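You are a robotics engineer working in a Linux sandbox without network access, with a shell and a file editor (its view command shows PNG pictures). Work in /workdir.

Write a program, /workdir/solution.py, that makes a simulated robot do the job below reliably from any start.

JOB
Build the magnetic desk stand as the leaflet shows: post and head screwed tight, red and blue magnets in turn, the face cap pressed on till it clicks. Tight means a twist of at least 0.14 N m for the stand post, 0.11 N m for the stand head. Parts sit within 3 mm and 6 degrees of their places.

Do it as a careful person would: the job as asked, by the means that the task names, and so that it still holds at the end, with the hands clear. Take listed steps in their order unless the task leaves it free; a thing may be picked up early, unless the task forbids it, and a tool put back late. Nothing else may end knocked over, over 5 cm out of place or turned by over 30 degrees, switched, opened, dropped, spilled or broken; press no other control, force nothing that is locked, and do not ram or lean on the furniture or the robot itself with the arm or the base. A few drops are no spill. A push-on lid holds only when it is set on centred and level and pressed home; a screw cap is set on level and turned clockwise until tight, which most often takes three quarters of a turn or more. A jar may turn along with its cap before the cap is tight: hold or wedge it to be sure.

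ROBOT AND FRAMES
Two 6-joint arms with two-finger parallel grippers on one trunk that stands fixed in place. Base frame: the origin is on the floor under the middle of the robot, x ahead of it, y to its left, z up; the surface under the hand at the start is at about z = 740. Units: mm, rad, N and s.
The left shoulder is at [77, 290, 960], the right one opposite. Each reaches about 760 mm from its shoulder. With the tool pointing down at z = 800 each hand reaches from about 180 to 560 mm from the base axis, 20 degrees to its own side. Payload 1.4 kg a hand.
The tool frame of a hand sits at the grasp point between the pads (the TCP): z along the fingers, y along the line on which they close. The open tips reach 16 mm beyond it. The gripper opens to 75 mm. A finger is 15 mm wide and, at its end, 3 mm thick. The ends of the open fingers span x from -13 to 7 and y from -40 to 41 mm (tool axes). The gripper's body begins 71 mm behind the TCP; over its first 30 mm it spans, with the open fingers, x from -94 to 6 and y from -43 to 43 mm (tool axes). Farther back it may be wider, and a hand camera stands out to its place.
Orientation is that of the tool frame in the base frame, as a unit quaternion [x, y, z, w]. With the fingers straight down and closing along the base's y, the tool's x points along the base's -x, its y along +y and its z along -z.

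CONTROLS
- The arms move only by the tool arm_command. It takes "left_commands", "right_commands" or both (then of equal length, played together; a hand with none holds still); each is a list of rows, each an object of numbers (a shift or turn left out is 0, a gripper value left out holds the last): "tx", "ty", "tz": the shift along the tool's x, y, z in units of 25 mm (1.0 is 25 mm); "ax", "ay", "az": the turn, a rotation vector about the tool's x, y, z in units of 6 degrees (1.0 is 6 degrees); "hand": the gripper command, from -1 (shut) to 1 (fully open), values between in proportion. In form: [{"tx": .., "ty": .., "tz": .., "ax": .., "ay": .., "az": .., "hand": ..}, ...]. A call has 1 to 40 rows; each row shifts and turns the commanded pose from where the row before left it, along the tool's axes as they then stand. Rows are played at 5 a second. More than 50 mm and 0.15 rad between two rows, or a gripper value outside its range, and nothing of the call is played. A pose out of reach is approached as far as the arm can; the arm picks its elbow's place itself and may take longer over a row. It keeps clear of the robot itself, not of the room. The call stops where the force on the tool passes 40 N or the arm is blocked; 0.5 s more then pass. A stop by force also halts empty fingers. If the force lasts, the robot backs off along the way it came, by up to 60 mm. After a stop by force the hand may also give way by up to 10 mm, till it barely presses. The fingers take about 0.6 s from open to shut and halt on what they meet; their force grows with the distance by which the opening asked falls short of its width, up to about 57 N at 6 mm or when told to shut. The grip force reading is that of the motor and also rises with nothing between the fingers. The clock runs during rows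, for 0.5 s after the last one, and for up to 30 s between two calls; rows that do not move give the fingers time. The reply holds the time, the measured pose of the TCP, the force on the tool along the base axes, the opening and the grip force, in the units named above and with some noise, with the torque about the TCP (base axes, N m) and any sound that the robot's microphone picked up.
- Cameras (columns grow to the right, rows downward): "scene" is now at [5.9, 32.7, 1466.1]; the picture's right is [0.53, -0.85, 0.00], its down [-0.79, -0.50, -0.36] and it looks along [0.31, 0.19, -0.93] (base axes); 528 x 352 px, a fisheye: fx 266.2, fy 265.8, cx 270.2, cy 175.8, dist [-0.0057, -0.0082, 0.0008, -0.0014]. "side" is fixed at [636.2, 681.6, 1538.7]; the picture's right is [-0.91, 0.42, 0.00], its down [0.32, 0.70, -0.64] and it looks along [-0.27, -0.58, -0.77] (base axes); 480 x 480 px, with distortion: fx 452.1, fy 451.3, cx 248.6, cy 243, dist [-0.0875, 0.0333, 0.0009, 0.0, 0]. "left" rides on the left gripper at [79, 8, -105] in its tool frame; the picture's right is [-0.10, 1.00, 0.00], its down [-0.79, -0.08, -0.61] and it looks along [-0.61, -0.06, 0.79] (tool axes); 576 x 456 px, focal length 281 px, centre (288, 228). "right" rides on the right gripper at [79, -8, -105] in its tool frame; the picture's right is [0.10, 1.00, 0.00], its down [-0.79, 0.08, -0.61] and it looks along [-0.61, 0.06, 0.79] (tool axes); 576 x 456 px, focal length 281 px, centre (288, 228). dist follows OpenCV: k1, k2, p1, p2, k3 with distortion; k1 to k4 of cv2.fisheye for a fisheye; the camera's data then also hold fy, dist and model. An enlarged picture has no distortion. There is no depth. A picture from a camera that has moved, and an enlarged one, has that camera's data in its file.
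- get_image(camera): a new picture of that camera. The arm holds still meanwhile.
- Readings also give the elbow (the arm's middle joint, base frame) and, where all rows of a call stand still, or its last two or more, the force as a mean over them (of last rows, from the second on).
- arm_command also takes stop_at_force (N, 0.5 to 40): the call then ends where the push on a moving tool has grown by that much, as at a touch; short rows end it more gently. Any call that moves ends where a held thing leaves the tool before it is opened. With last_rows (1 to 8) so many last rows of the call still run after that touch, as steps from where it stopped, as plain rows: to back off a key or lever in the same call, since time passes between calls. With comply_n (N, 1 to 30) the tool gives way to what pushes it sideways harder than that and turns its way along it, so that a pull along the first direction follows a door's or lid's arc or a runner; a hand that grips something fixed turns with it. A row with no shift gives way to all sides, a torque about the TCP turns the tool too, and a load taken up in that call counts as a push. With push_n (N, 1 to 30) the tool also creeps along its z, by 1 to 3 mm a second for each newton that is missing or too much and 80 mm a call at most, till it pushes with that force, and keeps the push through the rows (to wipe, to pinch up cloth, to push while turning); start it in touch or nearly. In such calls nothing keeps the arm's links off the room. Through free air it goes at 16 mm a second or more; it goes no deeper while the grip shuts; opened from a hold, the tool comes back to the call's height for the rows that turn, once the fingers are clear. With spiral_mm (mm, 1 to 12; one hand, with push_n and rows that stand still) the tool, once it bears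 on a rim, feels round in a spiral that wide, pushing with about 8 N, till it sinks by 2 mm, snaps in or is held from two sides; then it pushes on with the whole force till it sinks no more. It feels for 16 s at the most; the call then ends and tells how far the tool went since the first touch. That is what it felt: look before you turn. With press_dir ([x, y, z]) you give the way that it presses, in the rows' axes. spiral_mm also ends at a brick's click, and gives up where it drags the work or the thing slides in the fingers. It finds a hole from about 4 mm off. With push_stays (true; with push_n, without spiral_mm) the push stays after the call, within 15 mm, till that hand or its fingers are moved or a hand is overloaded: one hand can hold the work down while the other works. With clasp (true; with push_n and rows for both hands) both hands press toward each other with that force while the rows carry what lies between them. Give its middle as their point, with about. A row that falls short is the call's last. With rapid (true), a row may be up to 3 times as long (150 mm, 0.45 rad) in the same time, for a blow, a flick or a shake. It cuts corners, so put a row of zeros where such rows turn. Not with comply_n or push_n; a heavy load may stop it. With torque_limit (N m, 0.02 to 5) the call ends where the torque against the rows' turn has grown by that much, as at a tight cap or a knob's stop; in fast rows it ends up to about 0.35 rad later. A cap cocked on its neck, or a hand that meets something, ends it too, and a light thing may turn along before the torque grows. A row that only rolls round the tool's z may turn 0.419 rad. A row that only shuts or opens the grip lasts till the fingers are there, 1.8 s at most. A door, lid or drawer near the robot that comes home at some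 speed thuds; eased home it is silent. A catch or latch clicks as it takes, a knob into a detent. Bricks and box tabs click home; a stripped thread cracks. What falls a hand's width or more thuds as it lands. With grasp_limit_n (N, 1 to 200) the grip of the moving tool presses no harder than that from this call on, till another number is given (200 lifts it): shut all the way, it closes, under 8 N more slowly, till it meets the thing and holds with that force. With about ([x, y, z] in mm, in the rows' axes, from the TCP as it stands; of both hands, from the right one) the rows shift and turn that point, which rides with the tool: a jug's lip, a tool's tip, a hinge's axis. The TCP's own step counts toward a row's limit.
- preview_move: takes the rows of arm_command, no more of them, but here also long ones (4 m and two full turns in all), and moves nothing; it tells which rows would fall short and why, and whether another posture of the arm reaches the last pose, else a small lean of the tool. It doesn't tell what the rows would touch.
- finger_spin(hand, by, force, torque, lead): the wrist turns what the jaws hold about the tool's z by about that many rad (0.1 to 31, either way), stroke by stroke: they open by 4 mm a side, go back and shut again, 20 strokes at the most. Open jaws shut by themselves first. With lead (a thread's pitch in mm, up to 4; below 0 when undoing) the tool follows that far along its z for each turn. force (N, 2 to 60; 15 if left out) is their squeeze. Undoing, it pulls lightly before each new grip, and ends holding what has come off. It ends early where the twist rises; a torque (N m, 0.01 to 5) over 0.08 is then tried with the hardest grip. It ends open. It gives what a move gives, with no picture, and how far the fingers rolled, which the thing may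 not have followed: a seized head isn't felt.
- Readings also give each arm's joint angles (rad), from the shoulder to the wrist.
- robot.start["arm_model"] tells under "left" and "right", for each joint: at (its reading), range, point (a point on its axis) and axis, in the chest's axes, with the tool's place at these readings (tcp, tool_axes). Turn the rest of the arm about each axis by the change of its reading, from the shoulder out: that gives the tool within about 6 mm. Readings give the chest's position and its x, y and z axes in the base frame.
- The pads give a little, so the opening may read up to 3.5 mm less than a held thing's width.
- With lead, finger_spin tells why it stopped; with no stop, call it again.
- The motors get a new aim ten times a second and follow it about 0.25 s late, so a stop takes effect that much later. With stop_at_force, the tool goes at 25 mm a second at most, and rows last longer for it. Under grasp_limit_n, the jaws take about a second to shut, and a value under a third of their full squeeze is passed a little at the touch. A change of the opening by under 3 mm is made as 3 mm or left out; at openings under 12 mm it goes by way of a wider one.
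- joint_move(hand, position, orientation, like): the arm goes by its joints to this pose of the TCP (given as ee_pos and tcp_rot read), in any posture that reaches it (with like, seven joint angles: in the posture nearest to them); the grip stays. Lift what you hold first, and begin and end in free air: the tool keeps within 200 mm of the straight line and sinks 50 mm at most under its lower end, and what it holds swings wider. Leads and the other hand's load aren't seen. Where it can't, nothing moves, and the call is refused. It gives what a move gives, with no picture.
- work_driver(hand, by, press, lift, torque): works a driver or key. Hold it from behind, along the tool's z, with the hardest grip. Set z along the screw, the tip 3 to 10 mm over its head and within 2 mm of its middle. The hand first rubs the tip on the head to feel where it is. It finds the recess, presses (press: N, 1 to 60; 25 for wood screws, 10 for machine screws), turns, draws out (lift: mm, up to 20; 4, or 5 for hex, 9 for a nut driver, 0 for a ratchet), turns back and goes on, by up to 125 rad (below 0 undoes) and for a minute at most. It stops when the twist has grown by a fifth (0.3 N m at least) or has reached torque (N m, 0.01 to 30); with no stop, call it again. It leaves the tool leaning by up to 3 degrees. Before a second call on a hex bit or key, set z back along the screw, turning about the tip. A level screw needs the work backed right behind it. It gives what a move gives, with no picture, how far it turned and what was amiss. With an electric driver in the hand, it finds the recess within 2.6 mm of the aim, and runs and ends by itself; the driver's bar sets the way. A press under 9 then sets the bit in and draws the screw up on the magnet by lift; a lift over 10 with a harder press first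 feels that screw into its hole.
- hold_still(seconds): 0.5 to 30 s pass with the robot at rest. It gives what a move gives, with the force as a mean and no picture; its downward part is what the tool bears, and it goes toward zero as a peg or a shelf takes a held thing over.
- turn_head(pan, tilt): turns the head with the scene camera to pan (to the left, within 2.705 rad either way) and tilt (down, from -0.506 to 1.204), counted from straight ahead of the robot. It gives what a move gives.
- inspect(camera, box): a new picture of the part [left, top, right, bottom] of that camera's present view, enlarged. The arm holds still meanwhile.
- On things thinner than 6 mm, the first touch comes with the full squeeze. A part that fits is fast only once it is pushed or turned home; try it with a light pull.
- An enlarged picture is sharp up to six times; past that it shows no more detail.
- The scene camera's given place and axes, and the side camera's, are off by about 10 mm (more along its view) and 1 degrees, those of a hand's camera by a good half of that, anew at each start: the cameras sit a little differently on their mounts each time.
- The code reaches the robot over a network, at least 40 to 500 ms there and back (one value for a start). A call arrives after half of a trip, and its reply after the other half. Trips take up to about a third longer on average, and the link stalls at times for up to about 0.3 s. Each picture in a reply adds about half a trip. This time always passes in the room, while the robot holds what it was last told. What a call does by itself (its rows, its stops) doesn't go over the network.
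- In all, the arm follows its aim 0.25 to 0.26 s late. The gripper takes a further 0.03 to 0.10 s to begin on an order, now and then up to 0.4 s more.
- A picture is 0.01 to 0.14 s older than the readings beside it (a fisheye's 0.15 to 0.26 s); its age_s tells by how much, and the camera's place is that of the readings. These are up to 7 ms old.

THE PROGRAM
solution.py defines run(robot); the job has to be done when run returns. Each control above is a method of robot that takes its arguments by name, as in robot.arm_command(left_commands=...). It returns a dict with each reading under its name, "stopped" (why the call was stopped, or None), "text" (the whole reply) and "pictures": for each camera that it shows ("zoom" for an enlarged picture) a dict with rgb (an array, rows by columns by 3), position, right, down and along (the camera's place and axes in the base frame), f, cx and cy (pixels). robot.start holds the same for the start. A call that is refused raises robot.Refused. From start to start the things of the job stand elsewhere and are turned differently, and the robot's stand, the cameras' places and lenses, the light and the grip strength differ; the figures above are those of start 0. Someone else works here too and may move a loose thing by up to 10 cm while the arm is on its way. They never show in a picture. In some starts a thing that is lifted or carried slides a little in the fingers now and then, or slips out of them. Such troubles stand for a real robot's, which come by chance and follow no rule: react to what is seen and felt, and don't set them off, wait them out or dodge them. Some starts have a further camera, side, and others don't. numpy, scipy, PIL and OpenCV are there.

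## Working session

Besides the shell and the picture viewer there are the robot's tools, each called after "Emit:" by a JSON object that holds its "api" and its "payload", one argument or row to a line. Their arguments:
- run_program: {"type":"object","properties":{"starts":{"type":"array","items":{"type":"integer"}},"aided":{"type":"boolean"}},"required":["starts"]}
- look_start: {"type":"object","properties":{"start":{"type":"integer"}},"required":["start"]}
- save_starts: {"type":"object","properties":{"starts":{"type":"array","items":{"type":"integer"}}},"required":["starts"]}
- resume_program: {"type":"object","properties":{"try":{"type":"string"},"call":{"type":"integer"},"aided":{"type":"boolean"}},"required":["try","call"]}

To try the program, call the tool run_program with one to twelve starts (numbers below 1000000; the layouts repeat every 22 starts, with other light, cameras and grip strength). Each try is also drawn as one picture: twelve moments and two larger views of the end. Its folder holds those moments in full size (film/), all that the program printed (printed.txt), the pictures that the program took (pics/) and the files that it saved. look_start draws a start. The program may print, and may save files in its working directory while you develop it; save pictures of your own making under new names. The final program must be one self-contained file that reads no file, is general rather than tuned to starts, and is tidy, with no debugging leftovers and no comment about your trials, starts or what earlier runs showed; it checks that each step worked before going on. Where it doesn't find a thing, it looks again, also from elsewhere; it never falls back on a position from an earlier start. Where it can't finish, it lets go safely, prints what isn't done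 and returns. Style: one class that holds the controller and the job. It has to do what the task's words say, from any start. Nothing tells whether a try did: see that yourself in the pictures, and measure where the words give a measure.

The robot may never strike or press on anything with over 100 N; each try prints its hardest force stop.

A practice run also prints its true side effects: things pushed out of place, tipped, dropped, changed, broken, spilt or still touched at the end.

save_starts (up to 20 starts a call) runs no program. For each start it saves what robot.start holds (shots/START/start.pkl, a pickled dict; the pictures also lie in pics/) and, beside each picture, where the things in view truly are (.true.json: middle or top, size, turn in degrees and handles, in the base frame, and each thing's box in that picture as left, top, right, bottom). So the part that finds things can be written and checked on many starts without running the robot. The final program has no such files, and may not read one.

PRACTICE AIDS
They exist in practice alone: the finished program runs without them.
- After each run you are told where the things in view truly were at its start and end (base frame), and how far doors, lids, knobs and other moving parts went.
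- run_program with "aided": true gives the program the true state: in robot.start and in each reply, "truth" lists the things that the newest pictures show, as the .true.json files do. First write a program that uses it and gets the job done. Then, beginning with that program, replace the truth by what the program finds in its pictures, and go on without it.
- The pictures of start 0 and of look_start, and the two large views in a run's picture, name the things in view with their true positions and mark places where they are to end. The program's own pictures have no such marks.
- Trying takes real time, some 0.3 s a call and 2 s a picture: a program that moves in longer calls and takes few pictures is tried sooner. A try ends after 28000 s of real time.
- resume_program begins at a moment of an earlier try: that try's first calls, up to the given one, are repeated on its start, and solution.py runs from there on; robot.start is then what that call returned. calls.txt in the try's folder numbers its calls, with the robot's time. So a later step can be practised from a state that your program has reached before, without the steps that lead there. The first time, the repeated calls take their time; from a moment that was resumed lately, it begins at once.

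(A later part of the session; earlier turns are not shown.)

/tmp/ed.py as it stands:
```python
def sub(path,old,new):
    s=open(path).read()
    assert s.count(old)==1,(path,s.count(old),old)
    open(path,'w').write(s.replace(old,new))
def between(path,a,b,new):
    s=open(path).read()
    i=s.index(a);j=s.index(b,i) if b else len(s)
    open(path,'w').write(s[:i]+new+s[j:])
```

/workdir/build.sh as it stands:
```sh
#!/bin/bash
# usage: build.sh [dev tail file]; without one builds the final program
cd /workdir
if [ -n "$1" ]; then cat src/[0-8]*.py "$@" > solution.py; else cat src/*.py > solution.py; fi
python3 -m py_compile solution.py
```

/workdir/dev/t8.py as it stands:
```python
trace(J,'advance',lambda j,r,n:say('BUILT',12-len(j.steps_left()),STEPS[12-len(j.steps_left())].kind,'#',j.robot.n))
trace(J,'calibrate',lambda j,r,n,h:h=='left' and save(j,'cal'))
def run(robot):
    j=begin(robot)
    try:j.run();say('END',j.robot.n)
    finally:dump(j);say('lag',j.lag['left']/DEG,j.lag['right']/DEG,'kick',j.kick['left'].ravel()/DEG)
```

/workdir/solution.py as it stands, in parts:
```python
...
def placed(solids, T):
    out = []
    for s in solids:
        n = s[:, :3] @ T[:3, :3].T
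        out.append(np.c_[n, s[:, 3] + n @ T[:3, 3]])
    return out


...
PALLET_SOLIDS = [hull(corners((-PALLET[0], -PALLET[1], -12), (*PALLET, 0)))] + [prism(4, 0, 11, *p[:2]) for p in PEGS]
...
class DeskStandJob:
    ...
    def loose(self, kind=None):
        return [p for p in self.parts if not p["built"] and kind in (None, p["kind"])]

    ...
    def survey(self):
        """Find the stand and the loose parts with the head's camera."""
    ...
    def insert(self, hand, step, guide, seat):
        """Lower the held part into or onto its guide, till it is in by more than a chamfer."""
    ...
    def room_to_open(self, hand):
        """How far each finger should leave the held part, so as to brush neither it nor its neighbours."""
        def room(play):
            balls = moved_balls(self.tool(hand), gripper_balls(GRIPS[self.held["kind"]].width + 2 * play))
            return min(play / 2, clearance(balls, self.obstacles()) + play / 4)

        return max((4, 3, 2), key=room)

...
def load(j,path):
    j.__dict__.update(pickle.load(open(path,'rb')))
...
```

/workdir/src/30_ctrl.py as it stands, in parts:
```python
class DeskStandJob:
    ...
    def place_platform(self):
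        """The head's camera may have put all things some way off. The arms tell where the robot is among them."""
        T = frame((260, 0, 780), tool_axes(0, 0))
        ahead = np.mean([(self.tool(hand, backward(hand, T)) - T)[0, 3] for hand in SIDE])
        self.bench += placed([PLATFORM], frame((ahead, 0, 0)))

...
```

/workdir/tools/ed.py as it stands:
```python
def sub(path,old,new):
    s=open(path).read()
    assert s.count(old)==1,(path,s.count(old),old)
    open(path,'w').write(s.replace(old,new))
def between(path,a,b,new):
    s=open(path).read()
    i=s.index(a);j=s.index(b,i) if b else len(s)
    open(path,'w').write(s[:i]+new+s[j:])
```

Emit:
{"api": "run_program", "payload": {
  "starts": [100,116,108,96,99,98,101,95]
}}

```text
start 100: the program crashed; ended at 0 s after 0 calls; force stops 0; side effects: none; picture: runs/044_start100/film.png
truly, at the start (base frame, mm): ballast weight middle [395.0, 135.0, 759.0], turned -87.0 degrees; ballast weight middle [460.0, 135.0, 759.0], turned -94.0 degrees; foot cover middle [583.0, 346.0, 764.0], turned 68.0 degrees; trim ring middle [415.0, 265.0, 757.0], turned -90.0 degrees; red magnet middle [435.0, -234.0, 758.0], turned 127.0 degrees; blue magnet middle [386.0, -229.0, 758.0], turned 179.0 degrees; red magnet middle [356.0, -179.0, 758.0], turned -164.0 degrees; blue magnet middle [330.0, 15.0, 746.0], turned -90.0 degrees; red magnet middle [450.0, -266.0, 758.0], turned -90.0 degrees; blue magnet middle [390.0, -266.0, 758.0], turned -90.0 degrees; stand post middle [565.0, 135.0, 800.0], turned -90.0 degrees; stand head middle [531.0, -188.0, 763.0], turned -167.0 degrees; face cap middle [656.0, -264.0, 756.0], turned 26.0 degrees; desk stand pallet middle [490.0, 0.0, 751.0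], turned -90.0 degrees; stand foot middle [530.0, 0.0, 780.0], turned -90.0 degrees
truly, at the end (base frame, mm): ballast weight middle [395.0, 135.0, 759.0], turned -87.0 degrees; ballast weight middle [460.0, 135.0, 759.0], turned -94.0 degrees; foot cover middle [583.0, 346.0, 764.0], turned 68.0 degrees; trim ring middle [415.0, 265.0, 757.0], turned -90.0 degrees; red magnet middle [435.0, -234.0, 758.0], turned 127.0 degrees; blue magnet middle [386.0, -229.0, 758.0], turned 179.0 degrees; red magnet middle [356.0, -179.0, 758.0], turned -164.0 degrees; blue magnet middle [330.0, 15.0, 746.0], turned -90.0 degrees; red magnet middle [450.0, -266.0, 758.0], turned -90.0 degrees; blue magnet middle [390.0, -266.0, 758.0], turned -90.0 degrees; stand post middle [565.0, 135.0, 800.0], turned -90.0 degrees; stand head middle [531.0, -188.0, 763.0], turned -167.0 degrees; face cap middle [656.0, -264.0, 756.0], turned 26.0 degrees; desk stand pallet middle [490.0, 0.0, 751.0], turned -90.0 degrees; stand foot middle [530.0, 0.0, 780.0], turned -90.0 degrees
Traceback (most recent call last):
  File "solution.py", line 2139, in run
    try:j.run();say('END',j.robot.n)
        ~~~~~^^
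  File "solution.py", line 2002, in run
    self.persist(self.survey)
    ~~~~~~~~~~~~^^^^^^^^^^^^^
  File "solution.py", line 1956, in persist
    return action(*details)
  File "solution.py", line 1366, in survey
    view = self.overview()
  File "solution.py", line 1224, in overview
    self.withdraw()
    ~~~~~~~~~~~~~^^
  File "solution.py", line 1998, in withdraw
    self.park(hand)
    ~~~~~~~~~^^^^^^
  File "solution.py", line 1082, in park
    self.travel(hand, backward(hand, frame((208, 476 * SIDE[hand], 980), tool_axes(SIDE[hand] * 50 * DEG, 0))))
    ~~~~~~~~~~~^^^^^^^^^^^^^^^^^^^^^^^^^^^^^^^^^^^^^^^^^^^^^^^^^^^^^^^^^^^^^^^^^^^^^^^^^^^^^^^^^^^^^^^^^^^^^^^^
  File "solution.py", line 1041, in travel
    solids, start, widest = self.obstacles(), self.angles(hand), max(width or 0, self.opening(hand))
                            ~~~~~~~~~~~~~~^^
  File "solution.py", line 1029, in obstacles
    solids = self.bench + placed(PALLET_SOLIDS, self.pallet)
                          ~~~~~~^^^^^^^^^^^^^^^^^^^^^^^^^^^^
  File "solution.py", line 215, in placed
    n = s[:, :3] @ T[:3, :3].T
                   ~^^^^^^^^
TypeError: 'NoneType' object is not subscriptable

start 116: the program crashed; ended at 0 s after 0 calls; force stops 0; side effects: none; picture: runs/044_start116/film.png
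truly, at the start (base frame, mm): ballast weight middle [445.0, 235.0, 759.0], turned -87.0 degrees; ballast weight middle [510.0, 235.0, 759.0], turned -94.0 degrees; foot cover middle [569.0, 453.0, 764.0], turned 141.0 degrees; trim ring middle [465.0, 365.0, 757.0], turned -90.0 degrees; red magnet middle [457.0, -37.0, 758.0], turned 111.0 degrees; blue magnet middle [675.0, -92.0, 758.0], turned 127.0 degrees; red magnet middle [380.0, 156.0, 746.0], turned 88.0 degrees; blue magnet middle [384.0, 44.0, 746.0], turned 88.0 degrees; red magnet middle [500.0, -166.0, 758.0], turned -90.0 degrees; blue magnet middle [440.0, -166.0, 758.0], turned -90.0 degrees; stand post middle [615.0, 235.0, 800.0], turned -90.0 degrees; stand head middle [595.0, -24.0, 763.0], turned 178.0 degrees; face cap middle [711.0, -191.0, 755.0], turned 77.0 degrees; desk stand pallet middle [540.0, 100.0, 751.0], turned -90.0 degrees; stand foot middle [580.0, 100.0, 780.0], turned -90.0 degrees
truly, at the end (base frame, mm): ballast weight middle [445.0, 235.0, 759.0], turned -87.0 degrees; ballast weight middle [510.0, 235.0, 759.0], turned -94.0 degrees; foot cover middle [569.0, 453.0, 764.0], turned 141.0 degrees; trim ring middle [465.0, 365.0, 757.0], turned -90.0 degrees; red magnet middle [457.0, -37.0, 758.0], turned 111.0 degrees; blue magnet middle [675.0, -92.0, 758.0], turned 127.0 degrees; red magnet middle [380.0, 156.0, 746.0], turned 88.0 degrees; blue magnet middle [384.0, 44.0, 746.0], turned 88.0 degrees; red magnet middle [500.0, -166.0, 758.0], turned -90.0 degrees; blue magnet middle [440.0, -166.0, 758.0], turned -90.0 degrees; stand post middle [615.0, 235.0, 800.0], turned -90.0 degrees; stand head middle [595.0, -24.0, 763.0], turned 178.0 degrees; face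 cap middle [711.0, -191.0, 755.0], turned 77.0 degrees; desk stand pallet middle [540.0, 100.0, 751.0], turned -90.0 degrees; stand foot middle [580.0, 100.0, 780.0], turned -90.0 degrees
Traceback (most recent call last):
  File "solution.py", line 2139, in run
    try:j.run();say('END',j.robot.n)
        ~~~~~^^
  File "solution.py", line 2002, in run
    self.persist(self.survey)
    ~~~~~~~~~~~~^^^^^^^^^^^^^
  File "solution.py", line 1956, in persist
    return action(*details)
  File "solution.py", line 1366, in survey
    view = self.overview()
  File "solution.py", line 1224, in overview
    self.withdraw()
    ~~~~~~~~~~~~~^^
  File "solution.py", line 1998, in withdraw
    self.park(hand)
    ~~~~~~~~~^^^^^^
  File "solution.py", line 1082, in park
    self.travel(hand, backward(hand, frame((208, 476 * SIDE[hand], 980), tool_axes(SIDE[hand] * 50 * DEG, 0))))
    ~~~~~~~~~~~^^^^^^^^^^^^^^^^^^^^^^^^^^^^^^^^^^^^^^^^^^^^^^^^^^^^^^^^^^^^^^^^^^^^^^^^^^^^^^^^^^^^^^^^^^^^^^^^
  File "solution.py", line 1041, in travel
    solids, start, widest = self.obstacles(), self.angles(hand), max(width or 0, self.opening(hand))
                            ~~~~~~~~~~~~~~^^
  File "solution.py", line 1029, in obstacles
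    solids = self.bench + placed(PALLET_SOLIDS, self.pallet)
                          ~~~~~~^^^^^^^^^^^^^^^^^^^^^^^^^^^^
  File "solution.py", line 215, in placed
    n = s[:, :3] @ T[:3, :3].T
                   ~^^^^^^^^
TypeError: 'NoneType' object is not subscriptable

start 108: the program crashed; ended at 0 s after 0 calls; force stops 0; side effects: none; picture: runs/044_start108/film.png
truly, at the start (base frame, mm): ballast weight middle [395.0, 135.0, 759.0], turned -87.0 degrees; ballast weight middle [460.0, 135.0, 759.0], turned -94.0 degrees; foot cover middle [520.0, 355.0, 764.0], turned -154.0 degrees; trim ring middle [415.0, 265.0, 757.0], turned -90.0 degrees; red magnet middle [393.0, -25.0, 758.0], turned 156.0 degrees; blue magnet middle [627.0, -116.0, 758.0], turned -15.0 degrees; red magnet middle [614.0, -4.0, 758.0], turned -123.0 degrees; blue magnet middle [359.0, -30.0, 758.0], turned -148.0 degrees; red magnet middle [450.0, -266.0, 758.0], turned -90.0 degrees; blue magnet middle [390.0, -266.0, 758.0], turned -90.0 degrees; stand post middle [565.0, 135.0, 800.0], turned -90.0 degrees; stand head middle [476.0, -133.0, 763.0], turned 68.0 degrees; face cap middle [600.0, -313.0, 760.0], turned -65.0 degrees; desk stand pallet middle [490.0, 0.0, 751.0], turned -90.0 degrees; stand foot middle [530.0, 0.0, 780.0], turned -90.0 degrees
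truly, at the end (base frame, mm): ballast weight middle [395.0, 135.0, 759.0], turned -87.0 degrees; ballast weight middle [460.0, 135.0, 759.0], turned -94.0 degrees; foot cover middle [520.0, 355.0, 764.0], turned -154.0 degrees; trim ring middle [415.0, 265.0, 757.0], turned -90.0 degrees; red magnet middle [393.0, -25.0, 758.0], turned 156.0 degrees; blue magnet middle [627.0, -116.0, 758.0], turned -15.0 degrees; red magnet middle [614.0, -4.0, 758.0], turned -123.0 degrees; blue magnet middle [359.0, -30.0, 758.0], turned -148.0 degrees; red magnet middle [450.0, -266.0, 758.0], turned -90.0 degrees; blue magnet middle [390.0, -266.0, 758.0], turned -90.0 degrees; stand post middle [565.0, 135.0, 800.0], turned -90.0 degrees; stand head middle [476.0, -133.0, 763.0], turned 68.0 degrees; face cap middle [600.0, -313.0, 760.0], turned -65.0 degrees; desk stand pallet middle [490.0, 0.0, 751.0], turned -90.0 degrees; stand foot middle [530.0, 0.0, 780.0], turned -90.0 degrees
Traceback (most recent call last):
  File "solution.py", line 2139, in run
    try:j.run();say('END',j.robot.n)
        ~~~~~^^
  File "solution.py", line 2002, in run
    self.persist(self.survey)
    ~~~~~~~~~~~~^^^^^^^^^^^^^
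  File "solution.py", line 1956, in persist
    return action(*details)
  File "solution.py", line 1366, in survey
    view = self.overview()
  File "solution.py", line 1224, in overview
    self.withdraw()
    ~~~~~~~~~~~~~^^
  File "solution.py", line 1998, in withdraw
    self.park(hand)
    ~~~~~~~~~^^^^^^
  File "solution.py", line 1082, in park
    self.travel(hand, backward(hand, frame((208, 476 * SIDE[hand], 980), tool_axes(SIDE[hand] * 50 * DEG, 0))))
    ~~~~~~~~~~~^^^^^^^^^^^^^^^^^^^^^^^^^^^^^^^^^^^^^^^^^^^^^^^^^^^^^^^^^^^^^^^^^^^^^^^^^^^^^^^^^^^^^^^^^^^^^^^^
  File "solution.py", line 1041, in travel
    solids, start, widest = self.obstacles(), self.angles(hand), max(width or 0, self.opening(hand))
                            ~~~~~~~~~~~~~~^^
  File "solution.py", line 1029, in obstacles
    solids = self.bench + placed(PALLET_SOLIDS, self.pallet)
                          ~~~~~~^^^^^^^^^^^^^^^^^^^^^^^^^^^^
  File "solution.py", line 215, in placed
    n = s[:, :3] @ T[:3, :3].T
                   ~^^^^^^^^
TypeError: 'NoneType' object is not subscriptable

start 96: the program crashed; ended at 0 s after 0 calls; force stops 0; side effects: none; picture: runs/044_start96/film.png
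truly, at the start (base frame, mm): ballast weight middle [295.0, 285.0, 759.0], turned -87.0 degrees; ballast weight middle [360.0, 285.0, 759.0], turned -94.0 degrees; foot cover middle [415.0, 457.0, 764.0], turned 61.0 degrees; trim ring middle [315.0, 415.0, 757.0], turned -90.0 degrees; red magnet middle [537.0, -30.0, 758.0], turned -101.0 degrees; blue magnet middle [347.0, -32.0, 758.0], turned -16.0 degrees; red magnet middle [266.0, 8.0, 758.0], turned 21.0 degrees; blue magnet middle [295.0, 131.0, 758.0], turned -137.0 degrees; red magnet middle [350.0, -116.0, 758.0], turned -90.0 degrees; blue magnet middle [290.0, -116.0, 758.0], turned -90.0 degrees; stand post middle [465.0, 285.0, 800.0], turned -90.0 degrees; stand head middle [437.0, -68.0, 763.0], turned 129.0 degrees; face cap middle [553.0, -158.0, 756.0], turned 153.0 degrees; desk stand pallet middle [390.0, 150.0, 751.0], turned -90.0 degrees; stand foot middle [430.0, 150.0, 780.0], turned -90.0 degrees; desk stand leaflet middle [689.0, 240.0, 873.0], turned -95.0 degrees
truly, at the end (base frame, mm): ballast weight middle [295.0, 285.0, 759.0], turned -87.0 degrees; ballast weight middle [360.0, 285.0, 759.0], turned -94.0 degrees; foot cover middle [415.0, 457.0, 764.0], turned 61.0 degrees; trim ring middle [315.0, 415.0, 757.0], turned -90.0 degrees; red magnet middle [537.0, -30.0, 758.0], turned -101.0 degrees; blue magnet middle [347.0, -32.0, 758.0], turned -16.0 degrees; red magnet middle [266.0, 8.0, 758.0], turned 21.0 degrees; blue magnet middle [295.0, 131.0, 758.0], turned -137.0 degrees; red magnet middle [350.0, -116.0, 758.0], turned -90.0 degrees; blue magnet middle [290.0, -116.0, 758.0], turned -90.0 degrees; stand post middle [465.0, 285.0, 800.0], turned -90.0 degrees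; stand head middle [437.0, -68.0, 763.0], turned 129.0 degrees; face cap middle [553.0, -158.0, 756.0], turned 153.0 degrees; desk stand pallet middle [390.0, 150.0, 751.0], turned -90.0 degrees; stand foot middle [430.0, 150.0, 780.0], turned -90.0 degrees; desk stand leaflet middle [689.0, 240.0, 873.0], turned -95.0 degrees
Traceback (most recent call last):
  File "solution.py", line 2139, in run
    try:j.run();say('END',j.robot.n)
        ~~~~~^^
  File "solution.py", line 2002, in run
    self.persist(self.survey)
    ~~~~~~~~~~~~^^^^^^^^^^^^^
  File "solution.py", line 1956, in persist
    return action(*details)
  File "solution.py", line 1366, in survey
    view = self.overview()
  File "solution.py", line 1224, in overview
    self.withdraw()
    ~~~~~~~~~~~~~^^
  File "solution.py", line 1998, in withdraw
    self.park(hand)
    ~~~~~~~~~^^^^^^
  File "solution.py", line 1082, in park
    self.travel(hand, backward(hand, frame((208, 476 * SIDE[hand], 980), tool_axes(SIDE[hand] * 50 * DEG, 0))))
    ~~~~~~~~~~~^^^^^^^^^^^^^^^^^^^^^^^^^^^^^^^^^^^^^^^^^^^^^^^^^^^^^^^^^^^^^^^^^^^^^^^^^^^^^^^^^^^^^^^^^^^^^^^^
  File "solution.py", line 1041, in travel
    solids, start, widest = self.obstacles(), self.angles(hand), max(width or 0, self.opening(hand))
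                            ~~~~~~~~~~~~~~^^
  File "solution.py", line 1029, in obstacles
    solids = self.bench + placed(PALLET_SOLIDS, self.pallet)
                          ~~~~~~^^^^^^^^^^^^^^^^^^^^^^^^^^^^
  File "solution.py", line 215, in placed
    n = s[:, :3] @ T[:3, :3].T
                   ~^^^^^^^^
TypeError: 'NoneType' object is not subscriptable

start 99: the program crashed; ended at 0 s after 0 calls; force stops 0; side effects: none; picture: runs/044_start99/film.png
truly, at the start (base frame, mm): ballast weight middle [295.0, 135.0, 759.0], turned -87.0 degrees; ballast weight middle [360.0, 135.0, 759.0], turned -94.0 degrees; foot cover middle [455.0, 265.0, 764.0], turned -90.0 degrees; trim ring middle [315.0, 265.0, 757.0], turned -90.0 degrees; red magnet middle [295.0, 63.0, 758.0], turned 163.0 degrees; blue magnet middle [397.0, -246.0, 758.0], turned -23.0 degrees; red magnet middle [259.0, -195.0, 758.0], turned 69.0 degrees; blue magnet middle [343.0, -133.0, 758.0], turned 144.0 degrees; red magnet middle [350.0, -266.0, 758.0], turned -90.0 degrees; blue magnet middle [290.0, -266.0, 758.0], turned -90.0 degrees; stand post middle [465.0, 135.0, 800.0], turned -90.0 degrees; stand head middle [258.0, -105.0, 763.0], turned 119.0 degrees; face cap middle [551.0, -278.0, 757.0], turned 41.0 degrees; desk stand pallet middle [390.0, 0.0, 751.0], turned -90.0 degrees; stand foot middle [430.0, 0.0, 780.0], turned -90.0 degrees; desk stand leaflet middle [693.0, 25.0, 873.0], turned -95.0 degrees
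truly, at the end (base frame, mm): ballast weight middle [295.0, 135.0, 759.0], turned -87.0 degrees; ballast weight middle [360.0, 135.0, 759.0], turned -94.0 degrees; foot cover middle [455.0, 265.0, 764.0], turned -90.0 degrees; trim ring middle [315.0, 265.0, 757.0], turned -90.0 degrees; red magnet middle [295.0, 63.0, 758.0], turned 163.0 degrees; blue magnet middle [397.0, -246.0, 758.0], turned -23.0 degrees; red magnet middle [259.0, -195.0, 758.0], turned 69.0 degrees; blue magnet middle [343.0, -133.0, 758.0], turned 144.0 degrees; red magnet middle [350.0, -266.0, 758.0], turned -90.0 degrees; blue magnet middle [290.0, -266.0, 758.0], turned -90.0 degrees; stand post middle [465.0, 135.0, 800.0], turned -90.0 degrees; stand head middle [258.0, -105.0, 763.0], turned 119.0 degrees; face cap middle [551.0, -278.0, 757.0], turned 41.0 degrees; desk stand pallet middle [390.0, 0.0, 751.0], turned -90.0 degrees; stand foot middle [430.0, 0.0, 780.0], turned -90.0 degrees; desk stand leaflet middle [693.0, 25.0, 873.0], turned -95.0 degrees
Traceback (most recent call last):
  File "solution.py", line 2139, in run
    try:j.run();say('END',j.robot.n)
        ~~~~~^^
  File "solution.py", line 2002, in run
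    self.persist(self.survey)
    ~~~~~~~~~~~~^^^^^^^^^^^^^
  File "solution.py", line 1956, in persist
    return action(*details)
  File "solution.py", line 1366, in survey
    view = self.overview()
  File "solution.py", line 1224, in overview
    self.withdraw()
    ~~~~~~~~~~~~~^^
  File "solution.py", line 1998, in withdraw
    self.park(hand)
    ~~~~~~~~~^^^^^^
  File "solution.py", line 1082, in park
    self.travel(hand, backward(hand, frame((208, 476 * SIDE[hand], 980), tool_axes(SIDE[hand] * 50 * DEG, 0))))
    ~~~~~~~~~~~^^^^^^^^^^^^^^^^^^^^^^^^^^^^^^^^^^^^^^^^^^^^^^^^^^^^^^^^^^^^^^^^^^^^^^^^^^^^^^^^^^^^^^^^^^^^^^^^
  File "solution.py", line 1041, in travel
    solids, start, widest = self.obstacles(), self.angles(hand), max(width or 0, self.opening(hand))
                            ~~~~~~~~~~~~~~^^
  File "solution.py", line 1029, in obstacles
    solids = self.bench + placed(PALLET_SOLIDS, self.pallet)
                          ~~~~~~^^^^^^^^^^^^^^^^^^^^^^^^^^^^
  File "solution.py", line 215, in placed
    n = s[:, :3] @ T[:3, :3].T
                   ~^^^^^^^^
TypeError: 'NoneType' object is not subscriptable

start 98: the program crashed; ended at 0 s after 0 calls; force stops 0; side effects: none; picture: runs/044_start98/film.png
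truly, at the start (base frame, mm): ballast weight middle [245.0, 185.0, 759.0], turned -87.0 degrees; ballast weight middle [310.0, 185.0, 759.0], turned -94.0 degrees; foot cover middle [423.0, 368.0, 764.0], turned -14.0 degrees; trim ring middle [265.0, 315.0, 757.0], turned -90.0 degrees; red magnet middle [472.0, 30.0, 758.0], turned 131.0 degrees; blue magnet middle [489.0, -204.0, 758.0], turned 163.0 degrees; red magnet middle [226.0, -29.0, 758.0], turned -85.0 degrees; blue magnet middle [205.0, 17.0, 758.0], turned -81.0 degrees; red magnet middle [300.0, -216.0, 758.0], turned -90.0 degrees; blue magnet middle [240.0, -216.0, 758.0], turned -90.0 degrees; stand post middle [415.0, 185.0, 800.0], turned -90.0 degrees; stand head middle [430.0, -98.0, 763.0], turned -95.0 degrees; face cap middle [415.0, -215.0, 760.0], turned -90.0 degrees; stand foot middle [380.0, 50.0, 780.0], turned -90.0 degrees; desk stand pallet middle [340.0, 50.0, 751.0], turned -90.0 degrees; desk stand leaflet middle [645.0, 102.0, 873.0], turned -94.0 degrees
truly, at the end (base frame, mm): ballast weight middle [245.0, 185.0, 759.0], turned -87.0 degrees; ballast weight middle [310.0, 185.0, 759.0], turned -94.0 degrees; foot cover middle [423.0, 368.0, 764.0], turned -14.0 degrees; trim ring middle [265.0, 315.0, 757.0], turned -90.0 degrees; red magnet middle [472.0, 30.0, 758.0], turned 131.0 degrees; blue magnet middle [489.0, -204.0, 758.0], turned 163.0 degrees; red magnet middle [226.0, -29.0, 758.0], turned -85.0 degrees; blue magnet middle [205.0, 17.0, 758.0], turned -81.0 degrees; red magnet middle [300.0, -216.0, 758.0], turned -90.0 degrees; blue magnet middle [240.0, -216.0, 758.0], turned -90.0 degrees; stand post middle [415.0, 185.0, 800.0], turned -90.0 degrees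; stand head middle [430.0, -98.0, 763.0], turned -95.0 degrees; face cap middle [415.0, -215.0, 760.0], turned -90.0 degrees; stand foot middle [380.0, 50.0, 780.0], turned -90.0 degrees; desk stand pallet middle [340.0, 50.0, 751.0], turned -90.0 degrees; desk stand leaflet middle [645.0, 102.0, 873.0], turned -94.0 degrees
Traceback (most recent call last):
  File "solution.py", line 2139, in run
    try:j.run();say('END',j.robot.n)
        ~~~~~^^
  File "solution.py", line 2002, in run
    self.persist(self.survey)
    ~~~~~~~~~~~~^^^^^^^^^^^^^
  File "solution.py", line 1956, in persist
    return action(*details)
  File "solution.py", line 1366, in survey
    view = self.overview()
  File "solution.py", line 1224, in overview
    self.withdraw()
    ~~~~~~~~~~~~~^^
  File "solution.py", line 1998, in withdraw
    self.park(hand)
    ~~~~~~~~~^^^^^^
  File "solution.py", line 1082, in park
    self.travel(hand, backward(hand, frame((208, 476 * SIDE[hand], 980), tool_axes(SIDE[hand] * 50 * DEG, 0))))
    ~~~~~~~~~~~^^^^^^^^^^^^^^^^^^^^^^^^^^^^^^^^^^^^^^^^^^^^^^^^^^^^^^^^^^^^^^^^^^^^^^^^^^^^^^^^^^^^^^^^^^^^^^^^
  File "solution.py", line 1041, in travel
    solids, start, widest = self.obstacles(), self.angles(hand), max(width or 0, self.opening(hand))
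                            ~~~~~~~~~~~~~~^^
  File "solution.py", line 1029, in obstacles
    solids = self.bench + placed(PALLET_SOLIDS, self.pallet)
                          ~~~~~~^^^^^^^^^^^^^^^^^^^^^^^^^^^^
  File "solution.py", line 215, in placed
    n = s[:, :3] @ T[:3, :3].T
                   ~^^^^^^^^
TypeError: 'NoneType' object is not subscriptable

start 101: the program crashed; ended at 0 s after 0 calls; force stops 0; side effects: none; picture: runs/044_start101/film.png
truly, at the start (base frame, mm): ballast weight middle [395.0, 235.0, 759.0], turned -87.0 degrees; ballast weight middle [460.0, 235.0, 759.0], turned -94.0 degrees; foot cover middle [534.0, 410.0, 764.0], turned 35.0 degrees; trim ring middle [415.0, 365.0, 757.0], turned -90.0 degrees; red magnet middle [613.0, -61.0, 758.0], turned -75.0 degrees; blue magnet middle [657.0, 29.0, 746.0], turned -169.0 degrees; red magnet middle [626.0, -32.0, 758.0], turned 173.0 degrees; blue magnet middle [486.0, -58.0, 758.0], turned 108.0 degrees; red magnet middle [450.0, -166.0, 758.0], turned -90.0 degrees; blue magnet middle [390.0, -166.0, 758.0], turned -90.0 degrees; stand post middle [565.0, 235.0, 800.0], turned -90.0 degrees; stand head middle [389.0, -94.0, 763.0], turned -161.0 degrees; face cap middle [588.0, -209.0, 760.0], turned -140.0 degrees; desk stand pallet middle [490.0, 100.0, 751.0], turned -90.0 degrees; stand foot middle [530.0, 100.0, 780.0], turned -90.0 degrees
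truly, at the end (base frame, mm): ballast weight middle [395.0, 235.0, 759.0], turned -87.0 degrees; ballast weight middle [460.0, 235.0, 759.0], turned -94.0 degrees; foot cover middle [534.0, 410.0, 764.0], turned 35.0 degrees; trim ring middle [415.0, 365.0, 757.0], turned -90.0 degrees; red magnet middle [613.0, -61.0, 758.0], turned -75.0 degrees; blue magnet middle [657.0, 29.0, 746.0], turned -169.0 degrees; red magnet middle [626.0, -32.0, 758.0], turned 173.0 degrees; blue magnet middle [486.0, -58.0, 758.0], turned 108.0 degrees; red magnet middle [450.0, -166.0, 758.0], turned -90.0 degrees; blue magnet middle [390.0, -166.0, 758.0], turned -90.0 degrees; stand post middle [565.0, 235.0, 800.0], turned -90.0 degrees; stand head middle [389.0, -94.0, 763.0], turned -161.0 degrees; face cap middle [588.0, -209.0, 760.0], turned -140.0 degrees; desk stand pallet middle [490.0, 100.0, 751.0], turned -90.0 degrees; stand foot middle [530.0, 100.0, 780.0], turned -90.0 degrees
Traceback (most recent call last):
  File "solution.py", line 2139, in run
    try:j.run();say('END',j.robot.n)
        ~~~~~^^
  File "solution.py", line 2002, in run
    self.persist(self.survey)
    ~~~~~~~~~~~~^^^^^^^^^^^^^
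  File "solution.py", line 1956, in persist
    return action(*details)
  File "solution.py", line 1366, in survey
    view = self.overview()
  File "solution.py", line 1224, in overview
    self.withdraw()
    ~~~~~~~~~~~~~^^
  File "solution.py", line 1998, in withdraw
    self.park(hand)
    ~~~~~~~~~^^^^^^
  File "solution.py", line 1082, in park
    self.travel(hand, backward(hand, frame((208, 476 * SIDE[hand], 980), tool_axes(SIDE[hand] * 50 * DEG, 0))))
    ~~~~~~~~~~~^^^^^^^^^^^^^^^^^^^^^^^^^^^^^^^^^^^^^^^^^^^^^^^^^^^^^^^^^^^^^^^^^^^^^^^^^^^^^^^^^^^^^^^^^^^^^^^^
  File "solution.py", line 1041, in travel
    solids, start, widest = self.obstacles(), self.angles(hand), max(width or 0, self.opening(hand))
                            ~~~~~~~~~~~~~~^^
  File "solution.py", line 1029, in obstacles
    solids = self.bench + placed(PALLET_SOLIDS, self.pallet)
                          ~~~~~~^^^^^^^^^^^^^^^^^^^^^^^^^^^^
  File "solution.py", line 215, in placed
    n = s[:, :3] @ T[:3, :3].T
                   ~^^^^^^^^
TypeError: 'NoneType' object is not subscriptable

start 95: the program crashed; ended at 0 s after 0 calls; force stops 0; side effects: none; picture: runs/044_start95/film.png
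truly, at the start (base frame, mm): ballast weight middle [345.0, 185.0, 759.0], turned -87.0 degrees; ballast weight middle [410.0, 185.0, 759.0], turned -94.0 degrees; foot cover middle [513.0, 380.0, 764.0], turned 39.0 degrees; trim ring middle [365.0, 315.0, 757.0], turned -90.0 degrees; red magnet middle [299.0, -129.0, 758.0], turned 13.0 degrees; blue magnet middle [374.0, -201.0, 758.0], turned 92.0 degrees; red magnet middle [550.0, -2.0, 758.0], turned -79.0 degrees; blue magnet middle [306.0, 39.0, 758.0], turned -81.0 degrees; red magnet middle [400.0, -216.0, 758.0], turned -90.0 degrees; blue magnet middle [340.0, -216.0, 758.0], turned -90.0 degrees; stand post middle [515.0, 185.0, 800.0], turned -90.0 degrees; stand head middle [471.0, -168.0, 763.0], turned 36.0 degrees; face cap middle [567.0, -246.0, 760.0], turned 119.0 degrees; desk stand pallet middle [440.0, 50.0, 751.0], turned -90.0 degrees; stand foot middle [480.0, 50.0, 780.0], turned -90.0 degrees
truly, at the end (base frame, mm): ballast weight middle [345.0, 185.0, 759.0], turned -87.0 degrees; ballast weight middle [410.0, 185.0, 759.0], turned -94.0 degrees; foot cover middle [513.0, 380.0, 764.0], turned 39.0 degrees; trim ring middle [365.0, 315.0, 757.0], turned -90.0 degrees; red magnet middle [299.0, -129.0, 758.0], turned 13.0 degrees; blue magnet middle [374.0, -201.0, 758.0], turned 92.0 degrees; red magnet middle [550.0, -2.0, 758.0], turned -79.0 degrees; blue magnet middle [306.0, 39.0, 758.0], turned -81.0 degrees; red magnet middle [400.0, -216.0, 758.0], turned -90.0 degrees; blue magnet middle [340.0, -216.0, 758.0], turned -90.0 degrees; stand post middle [515.0, 185.0, 800.0], turned -90.0 degrees; stand head middle [471.0, -168.0, 763.0], turned 36.0 degrees; face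 cap middle [567.0, -246.0, 760.0], turned 119.0 degrees; desk stand pallet middle [440.0, 50.0, 751.0], turned -90.0 degrees; stand foot middle [480.0, 50.0, 780.0], turned -90.0 degrees
Traceback (most recent call last):
  File "solution.py", line 2139, in run
    try:j.run();say('END',j.robot.n)
        ~~~~~^^
  File "solution.py", line 2002, in run
    self.persist(self.survey)
    ~~~~~~~~~~~~^^^^^^^^^^^^^
  File "solution.py", line 1956, in persist
    return action(*details)
  File "solution.py", line 1366, in survey
    view = self.overview()
  File "solution.py", line 1224, in overview
    self.withdraw()
    ~~~~~~~~~~~~~^^
  File "solution.py", line 1998, in withdraw
    self.park(hand)
    ~~~~~~~~~^^^^^^
  File "solution.py", line 1082, in park
    self.travel(hand, backward(hand, frame((208, 476 * SIDE[hand], 980), tool_axes(SIDE[hand] * 50 * DEG, 0))))
    ~~~~~~~~~~~^^^^^^^^^^^^^^^^^^^^^^^^^^^^^^^^^^^^^^^^^^^^^^^^^^^^^^^^^^^^^^^^^^^^^^^^^^^^^^^^^^^^^^^^^^^^^^^^
  File "solution.py", line 1041, in travel
    solids, start, widest = self.obstacles(), self.angles(hand), max(width or 0, self.opening(hand))
                            ~~~~~~~~~~~~~~^^
  File "solution.py", line 1029, in obstacles
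    solids = self.bench + placed(PALLET_SOLIDS, self.pallet)
                          ~~~~~~^^^^^^^^^^^^^^^^^^^^^^^^^^^^
  File "solution.py", line 215, in placed
    n = s[:, :3] @ T[:3, :3].T
                   ~^^^^^^^^
TypeError: 'NoneType' object is not subscriptable
```

```bash
cd /workdir && python3 - <<'E'
import sys;sys.path.insert(0,'tools')
from ed import sub
sub('src/30_ctrl.py','solids = self.bench + placed(PALLET_SOLIDS, self.pallet)','solids = self.bench + placed(PALLET_SOLIDS, self.pallet) if self.bench else []')
E
./build.sh; cat > tools/smoke.py <<'E'
"""runs start-up (park + two surveys) of solution.py against recorded pictures"""
import pickle,json,glob,cv2,numpy as np,runpy
S=runpy.run_path('/workdir/solution.py')
P=sorted(glob.glob('/workdir/runs/043_start100/pics/0[01][0-9]_*.json'))[4:8]
def pic(f):
    d=json.load(open(f));d['rgb']=cv2.imread(f[:-4]+'png')[...,::-1].copy();return d
class R:
    Refused=KeyError;start={**pickle.load(open('/workdir/shots/12/start.pkl','rb')),'stopped':None,'text':''};k=0
    def __getattr__(s,n):return lambda **k:s.start
    def get_image(s,camera):s.k=0;return {'pictures':{'scene':pic(P[0])}}
    def inspect(s,**k):s.k+=1;return {'pictures':{'zoom':pic(P[s.k])}}
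j=S['DeskStandJob'](R())
for _ in range(2):
    j.survey();print(j.pallet[:2,3],[(p['kind'],*p['pose'][:2,3].round().astype(int).tolist()) for p in j.parts])
j.place_platform();j.held=j.loose('blue')[0];print(j.room_to_open('left'))
E
python3 tools/smoke.py
```

```text
[506.84130859  -6.54385376] [('foot', 548, -7), ('cover', 602, 339), ('head', 546, -195), ('cap', 670, -272), ('ballast', 478, 129), ('ballast', 412, 129), ('post', 583, 128), ('ring', 434, 259), ('red', 450, -241), ('red', 465, -273), ('red', 372, -185), ('blue', 405, -272), ('blue', 401, -235), ('blue', 341, 9)]
[506.92665406  -6.45855454] [('foot', 548, -7), ('cover', 602, 339), ('head', 546, -195), ('cap', 669, -272), ('ballast', 478, 128), ('ballast', 412, 129), ('post', 583, 128), ('ring', 434, 259), ('red', 465, -273), ('red', 450, -241), ('red', 372, -185), ('blue', 405, -272), ('blue', 401, -235), ('blue', 341, 9)]
4
```

```bash
cd /workdir && ./build.sh dev/base.py dev/t8.py
```

```text
(no output)
```

Emit:
{"api": "run_program", "payload": {
  "starts": [100,116,108,96,98,101]
}}

```text
start 100: the program ran to its end; ended at 1901 s after 972 calls; force stops 0; side effects: none; picture: runs/045_start100/film.png
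truly, at the start (base frame, mm): ballast weight middle [395.0, 135.0, 759.0], turned -87.0 degrees; ballast weight middle [460.0, 135.0, 759.0], turned -94.0 degrees; foot cover middle [583.0, 346.0, 764.0], turned 68.0 degrees; trim ring middle [415.0, 265.0, 757.0], turned -90.0 degrees; red magnet middle [435.0, -234.0, 758.0], turned 127.0 degrees; blue magnet middle [386.0, -229.0, 758.0], turned 179.0 degrees; red magnet middle [356.0, -179.0, 758.0], turned -164.0 degrees; blue magnet middle [330.0, 15.0, 746.0], turned -90.0 degrees; red magnet middle [450.0, -266.0, 758.0], turned -90.0 degrees; blue magnet middle [390.0, -266.0, 758.0], turned -90.0 degrees; stand post middle [565.0, 135.0, 800.0], turned -90.0 degrees; stand head middle [531.0, -188.0, 763.0], turned -167.0 degrees; face cap middle [656.0, -264.0, 756.0], turned 26.0 degrees; desk stand pallet middle [490.0, 0.0, 751.0], turned -90.0 degrees; stand foot middle [530.0, 0.0, 780.0], turned -90.0 degrees
truly, at the end (base frame, mm): ballast weight middle [557.0, -12.0, 763.0], turned -101.0 degrees; ballast weight middle [512.0, -1.0, 763.0], turned -101.0 degrees; foot cover middle [535.0, -7.0, 774.0], turned 26.0 degrees; trim ring middle [535.0, -7.0, 792.0], turned -128.0 degrees; red magnet middle [517.0, -3.0, 907.0], turned 145.0 degrees; blue magnet middle [529.0, 11.0, 907.0], turned 167.0 degrees; red magnet middle [541.0, -23.0, 907.0], turned -166.0 degrees; blue magnet middle [553.0, -10.0, 907.0], turned 93.0 degrees; red magnet middle [547.0, 6.0, 907.0], turned -70.0 degrees; blue magnet middle [523.0, -20.0, 907.0], turned -72.0 degrees; stand post middle [535.0, -7.0, 845.0], turned -126.0 degrees; stand head middle [535.0, -7.0, 894.0], turned -161.0 degrees; face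 cap middle [535.0, -7.0, 909.0], turned 54.0 degrees
The desk stand is built.

start 116: the program ran to its end; ended at 2492 s after 1257 calls; force stops 0; side effects: none; picture: runs/045_start116/film.png
truly, at the start (base frame, mm): ballast weight middle [445.0, 235.0, 759.0], turned -87.0 degrees; ballast weight middle [510.0, 235.0, 759.0], turned -94.0 degrees; foot cover middle [569.0, 453.0, 764.0], turned 141.0 degrees; trim ring middle [465.0, 365.0, 757.0], turned -90.0 degrees; red magnet middle [457.0, -37.0, 758.0], turned 111.0 degrees; blue magnet middle [675.0, -92.0, 758.0], turned 127.0 degrees; red magnet middle [380.0, 156.0, 746.0], turned 88.0 degrees; blue magnet middle [384.0, 44.0, 746.0], turned 88.0 degrees; red magnet middle [500.0, -166.0, 758.0], turned -90.0 degrees; blue magnet middle [440.0, -166.0, 758.0], turned -90.0 degrees; stand post middle [615.0, 235.0, 800.0], turned -90.0 degrees; stand head middle [595.0, -24.0, 763.0], turned 178.0 degrees; face cap middle [711.0, -191.0, 755.0], turned 77.0 degrees; desk stand pallet middle [540.0, 100.0, 751.0], turned -90.0 degrees; stand foot middle [580.0, 100.0, 780.0], turned -90.0 degrees
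truly, at the end (base frame, mm): ballast weight middle [544.0, 102.0, 763.0], turned -96.0 degrees; ballast weight middle [590.0, 98.0, 763.0], turned -96.0 degrees; foot cover middle [567.0, 101.0, 774.0], turned 89.0 degrees; trim ring middle [567.0, 101.0, 792.0], turned -123.0 degrees; red magnet middle [550.0, 93.0, 907.0], turned 128.0 degrees; blue magnet middle [552.0, 111.0, 907.0], turned -171.0 degrees; red magnet middle [568.0, 119.0, 907.0], turned -38.0 degrees; blue magnet middle [583.0, 108.0, 907.0], turned 58.0 degrees; red magnet middle [582.0, 90.0, 907.0], turned -67.0 degrees; blue magnet middle [565.0, 83.0, 907.0], turned -32.0 degrees; stand post middle [567.0, 101.0, 845.0], turned -119.0 degrees; stand head middle [567.0, 101.0, 894.0], turned 176.0 degrees; face cap middle [567.0, 101.0, 909.0], turned 93.0 degrees
The desk stand is built.

start 108: the program ran to its end; ended at 1978 s after 1028 calls; force stops 0; side effects: none; picture: runs/045_start108/film.png
truly, at the start (base frame, mm): ballast weight middle [395.0, 135.0, 759.0], turned -87.0 degrees; ballast weight middle [460.0, 135.0, 759.0], turned -94.0 degrees; foot cover middle [520.0, 355.0, 764.0], turned -154.0 degrees; trim ring middle [415.0, 265.0, 757.0], turned -90.0 degrees; red magnet middle [393.0, -25.0, 758.0], turned 156.0 degrees; blue magnet middle [627.0, -116.0, 758.0], turned -15.0 degrees; red magnet middle [614.0, -4.0, 758.0], turned -123.0 degrees; blue magnet middle [359.0, -30.0, 758.0], turned -148.0 degrees; red magnet middle [450.0, -266.0, 758.0], turned -90.0 degrees; blue magnet middle [390.0, -266.0, 758.0], turned -90.0 degrees; stand post middle [565.0, 135.0, 800.0], turned -90.0 degrees; stand head middle [476.0, -133.0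, 763.0], turned 68.0 degrees; face cap middle [600.0, -313.0, 760.0], turned -65.0 degrees; desk stand pallet middle [490.0, 0.0, 751.0], turned -90.0 degrees; stand foot middle [530.0, 0.0, 780.0], turned -90.0 degrees
truly, at the end (base frame, mm): ballast weight middle [505.0, -24.0, 763.0], turned -107.0 degrees; ballast weight middle [548.0, -37.0, 763.0], turned -107.0 degrees; foot cover middle [527.0, -31.0, 774.0], turned 147.0 degrees; trim ring middle [527.0, -30.0, 792.0], turned -127.0 degrees; red magnet middle [542.0, -22.0, 907.0], turned 158.0 degrees; blue magnet middle [511.0, -40.0, 907.0], turned 25.0 degrees; red magnet middle [511.0, -23.0, 907.0], turned -117.0 degrees; blue magnet middle [542.0, -39.0, 907.0], turned -116.0 degrees; red magnet middle [526.0, -49.0, 907.0], turned -68.0 degrees; blue magnet middle [526.0, -13.0, 907.0], turned -88.0 degrees; stand post middle [527.0, -31.0, 845.0], turned -149.0 degrees; stand head middle [527.0, -31.0, 894.0], turned 61.0 degrees; face cap middle [527.0, -31.0, 909.0], turned -22.0 degrees
The desk stand is built.

start 96: the program ran to its end; ended at 1655 s after 877 calls; force stops 0; side effects: none; picture: runs/045_start96/film.png
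truly, at the start (base frame, mm): ballast weight middle [295.0, 285.0, 759.0], turned -87.0 degrees; ballast weight middle [360.0, 285.0, 759.0], turned -94.0 degrees; foot cover middle [415.0, 457.0, 764.0], turned 61.0 degrees; trim ring middle [315.0, 415.0, 757.0], turned -90.0 degrees; red magnet middle [537.0, -30.0, 758.0], turned -101.0 degrees; blue magnet middle [347.0, -32.0, 758.0], turned -16.0 degrees; red magnet middle [266.0, 8.0, 758.0], turned 21.0 degrees; blue magnet middle [295.0, 131.0, 758.0], turned -137.0 degrees; red magnet middle [350.0, -116.0, 758.0], turned -90.0 degrees; blue magnet middle [290.0, -116.0, 758.0], turned -90.0 degrees; stand post middle [465.0, 285.0, 800.0], turned -90.0 degrees; stand head middle [437.0, -68.0, 763.0], turned 129.0 degrees; face cap middle [553.0, -158.0, 756.0], turned 153.0 degrees; desk stand pallet middle [390.0, 150.0, 751.0], turned -90.0 degrees; stand foot middle [430.0, 150.0, 780.0], turned -90.0 degrees; desk stand leaflet middle [689.0, 240.0, 873.0], turned -95.0 degrees
truly, at the end (base frame, mm): ballast weight middle [406.0, 149.0, 763.0], turned -98.0 degrees; ballast weight middle [451.0, 143.0, 763.0], turned -98.0 degrees; foot cover middle [429.0, 146.0, 774.0], turned 3.0 degrees; trim ring middle [429.0, 146.0, 792.0], turned -140.0 degrees; red magnet middle [424.0, 162.0, 907.0], turned -85.0 degrees; blue magnet middle [442.0, 158.0, 907.0], turned -9.0 degrees; red magnet middle [417.0, 132.0, 907.0], turned 51.0 degrees; blue magnet middle [411.0, 150.0, 907.0], turned 150.0 degrees; red magnet middle [447.0, 141.0, 907.0], turned -55.0 degrees; blue magnet middle [434.0, 128.0, 907.0], turned -13.0 degrees; stand post middle [429.0, 145.0, 845.0], turned -130.0 degrees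; stand head middle [429.0, 145.0, 894.0], turned 136.0 degrees; face cap middle [429.0, 145.0, 909.0], turned -161.0 degrees; desk stand pallet middle [390.0, 150.0, 751.0], turned -90.0 degrees
The desk stand is built.

start 98: the program ran to its end; ended at 2098 s after 954 calls; force stops 0; side effects: none; picture: runs/045_start98/film.png
truly, at the start (base frame, mm): ballast weight middle [245.0, 185.0, 759.0], turned -87.0 degrees; ballast weight middle [310.0, 185.0, 759.0], turned -94.0 degrees; foot cover middle [423.0, 368.0, 764.0], turned -14.0 degrees; trim ring middle [265.0, 315.0, 757.0], turned -90.0 degrees; red magnet middle [472.0, 30.0, 758.0], turned 131.0 degrees; blue magnet middle [489.0, -204.0, 758.0], turned 163.0 degrees; red magnet middle [226.0, -29.0, 758.0], turned -85.0 degrees; blue magnet middle [205.0, 17.0, 758.0], turned -81.0 degrees; red magnet middle [300.0, -216.0, 758.0], turned -90.0 degrees; blue magnet middle [240.0, -216.0, 758.0], turned -90.0 degrees; stand post middle [415.0, 185.0, 800.0], turned -90.0 degrees; stand head middle [430.0, -98.0, 763.0], turned -95.0 degrees; face cap middle [415.0, -215.0, 760.0], turned -90.0 degrees; stand foot middle [380.0, 50.0, 780.0], turned -90.0 degrees; desk stand pallet middle [340.0, 50.0, 751.0], turned -90.0 degrees; desk stand leaflet middle [645.0, 102.0, 873.0], turned -94.0 degrees
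truly, at the end (base frame, mm): ballast weight middle [392.0, 55.0, 763.0], turned -97.0 degrees; ballast weight middle [347.0, 60.0, 763.0], turned -97.0 degrees; foot cover middle [370.0, 57.0, 774.0], turned -70.0 degrees; trim ring middle [370.0, 57.0, 792.0], turned 164.0 degrees; red magnet middle [383.0, 69.0, 907.0], turned 155.0 degrees; blue magnet middle [357.0, 45.0, 907.0], turned -62.0 degrees; red magnet middle [374.0, 40.0, 907.0], turned -9.0 degrees; blue magnet middle [387.0, 52.0, 907.0], turned -168.0 degrees; red magnet middle [353.0, 63.0, 907.0], turned -67.0 degrees; blue magnet middle [366.0, 75.0, 907.0], turned 25.0 degrees; stand post middle [370.0, 57.0, 845.0], turned -128.0 degrees; stand head middle [370.0, 57.0, 894.0], turned -107.0 degrees; face cap middle [370.0, 57.0, 909.0], turned -58.0 degrees; blue t-shirt middle [507.0, 653.0, 784.0], its own corners (two of the hem, then the upper outer ends) [[413.0, 645.0, 743.0], [517.0, 671.0, 742.0], [426.0, 528.0, 752.0], [439.0, 712.0, 741.0]], the middle of its top edge [616.0, 621.0, 744.0], 12% lying open
The desk stand is built.

start 101: the program ran to its end; ended at 1898 s after 999 calls; force stops 0; side effects: none; picture: runs/045_start101/film.png
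truly, at the start (base frame, mm): ballast weight middle [395.0, 235.0, 759.0], turned -87.0 degrees; ballast weight middle [460.0, 235.0, 759.0], turned -94.0 degrees; foot cover middle [534.0, 410.0, 764.0], turned 35.0 degrees; trim ring middle [415.0, 365.0, 757.0], turned -90.0 degrees; red magnet middle [613.0, -61.0, 758.0], turned -75.0 degrees; blue magnet middle [657.0, 29.0, 746.0], turned -169.0 degrees; red magnet middle [626.0, -32.0, 758.0], turned 173.0 degrees; blue magnet middle [486.0, -58.0, 758.0], turned 108.0 degrees; red magnet middle [450.0, -166.0, 758.0], turned -90.0 degrees; blue magnet middle [390.0, -166.0, 758.0], turned -90.0 degrees; stand post middle [565.0, 235.0, 800.0], turned -90.0 degrees; stand head middle [389.0, -94.0, 763.0], turned -161.0 degrees; face cap middle [588.0, -209.0, 760.0], turned -140.0 degrees; desk stand pallet middle [490.0, 100.0, 751.0], turned -90.0 degrees; stand foot middle [530.0, 100.0, 780.0], turned -90.0 degrees
truly, at the end (base frame, mm): ballast weight middle [501.0, 97.0, 763.0], turned -97.0 degrees; ballast weight middle [547.0, 92.0, 763.0], turned -97.0 degrees; foot cover middle [524.0, 95.0, 774.0], turned -14.0 degrees; trim ring middle [525.0, 95.0, 792.0], turned -139.0 degrees; red magnet middle [530.0, 112.0, 907.0], turned -62.0 degrees; blue magnet middle [513.0, 108.0, 907.0], turned -117.0 degrees; red magnet middle [537.0, 81.0, 907.0], turned -176.0 degrees; blue magnet middle [542.0, 99.0, 907.0], turned 75.0 degrees; red magnet middle [507.0, 90.0, 907.0], turned -55.0 degrees; blue magnet middle [519.0, 78.0, 907.0], turned -48.0 degrees; stand post middle [525.0, 95.0, 845.0], turned -130.0 degrees; stand head middle [525.0, 95.0, 894.0], turned -137.0 degrees; face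 cap middle [525.0, 95.0, 909.0], turned -111.0 degrees
The desk stand is built.
```

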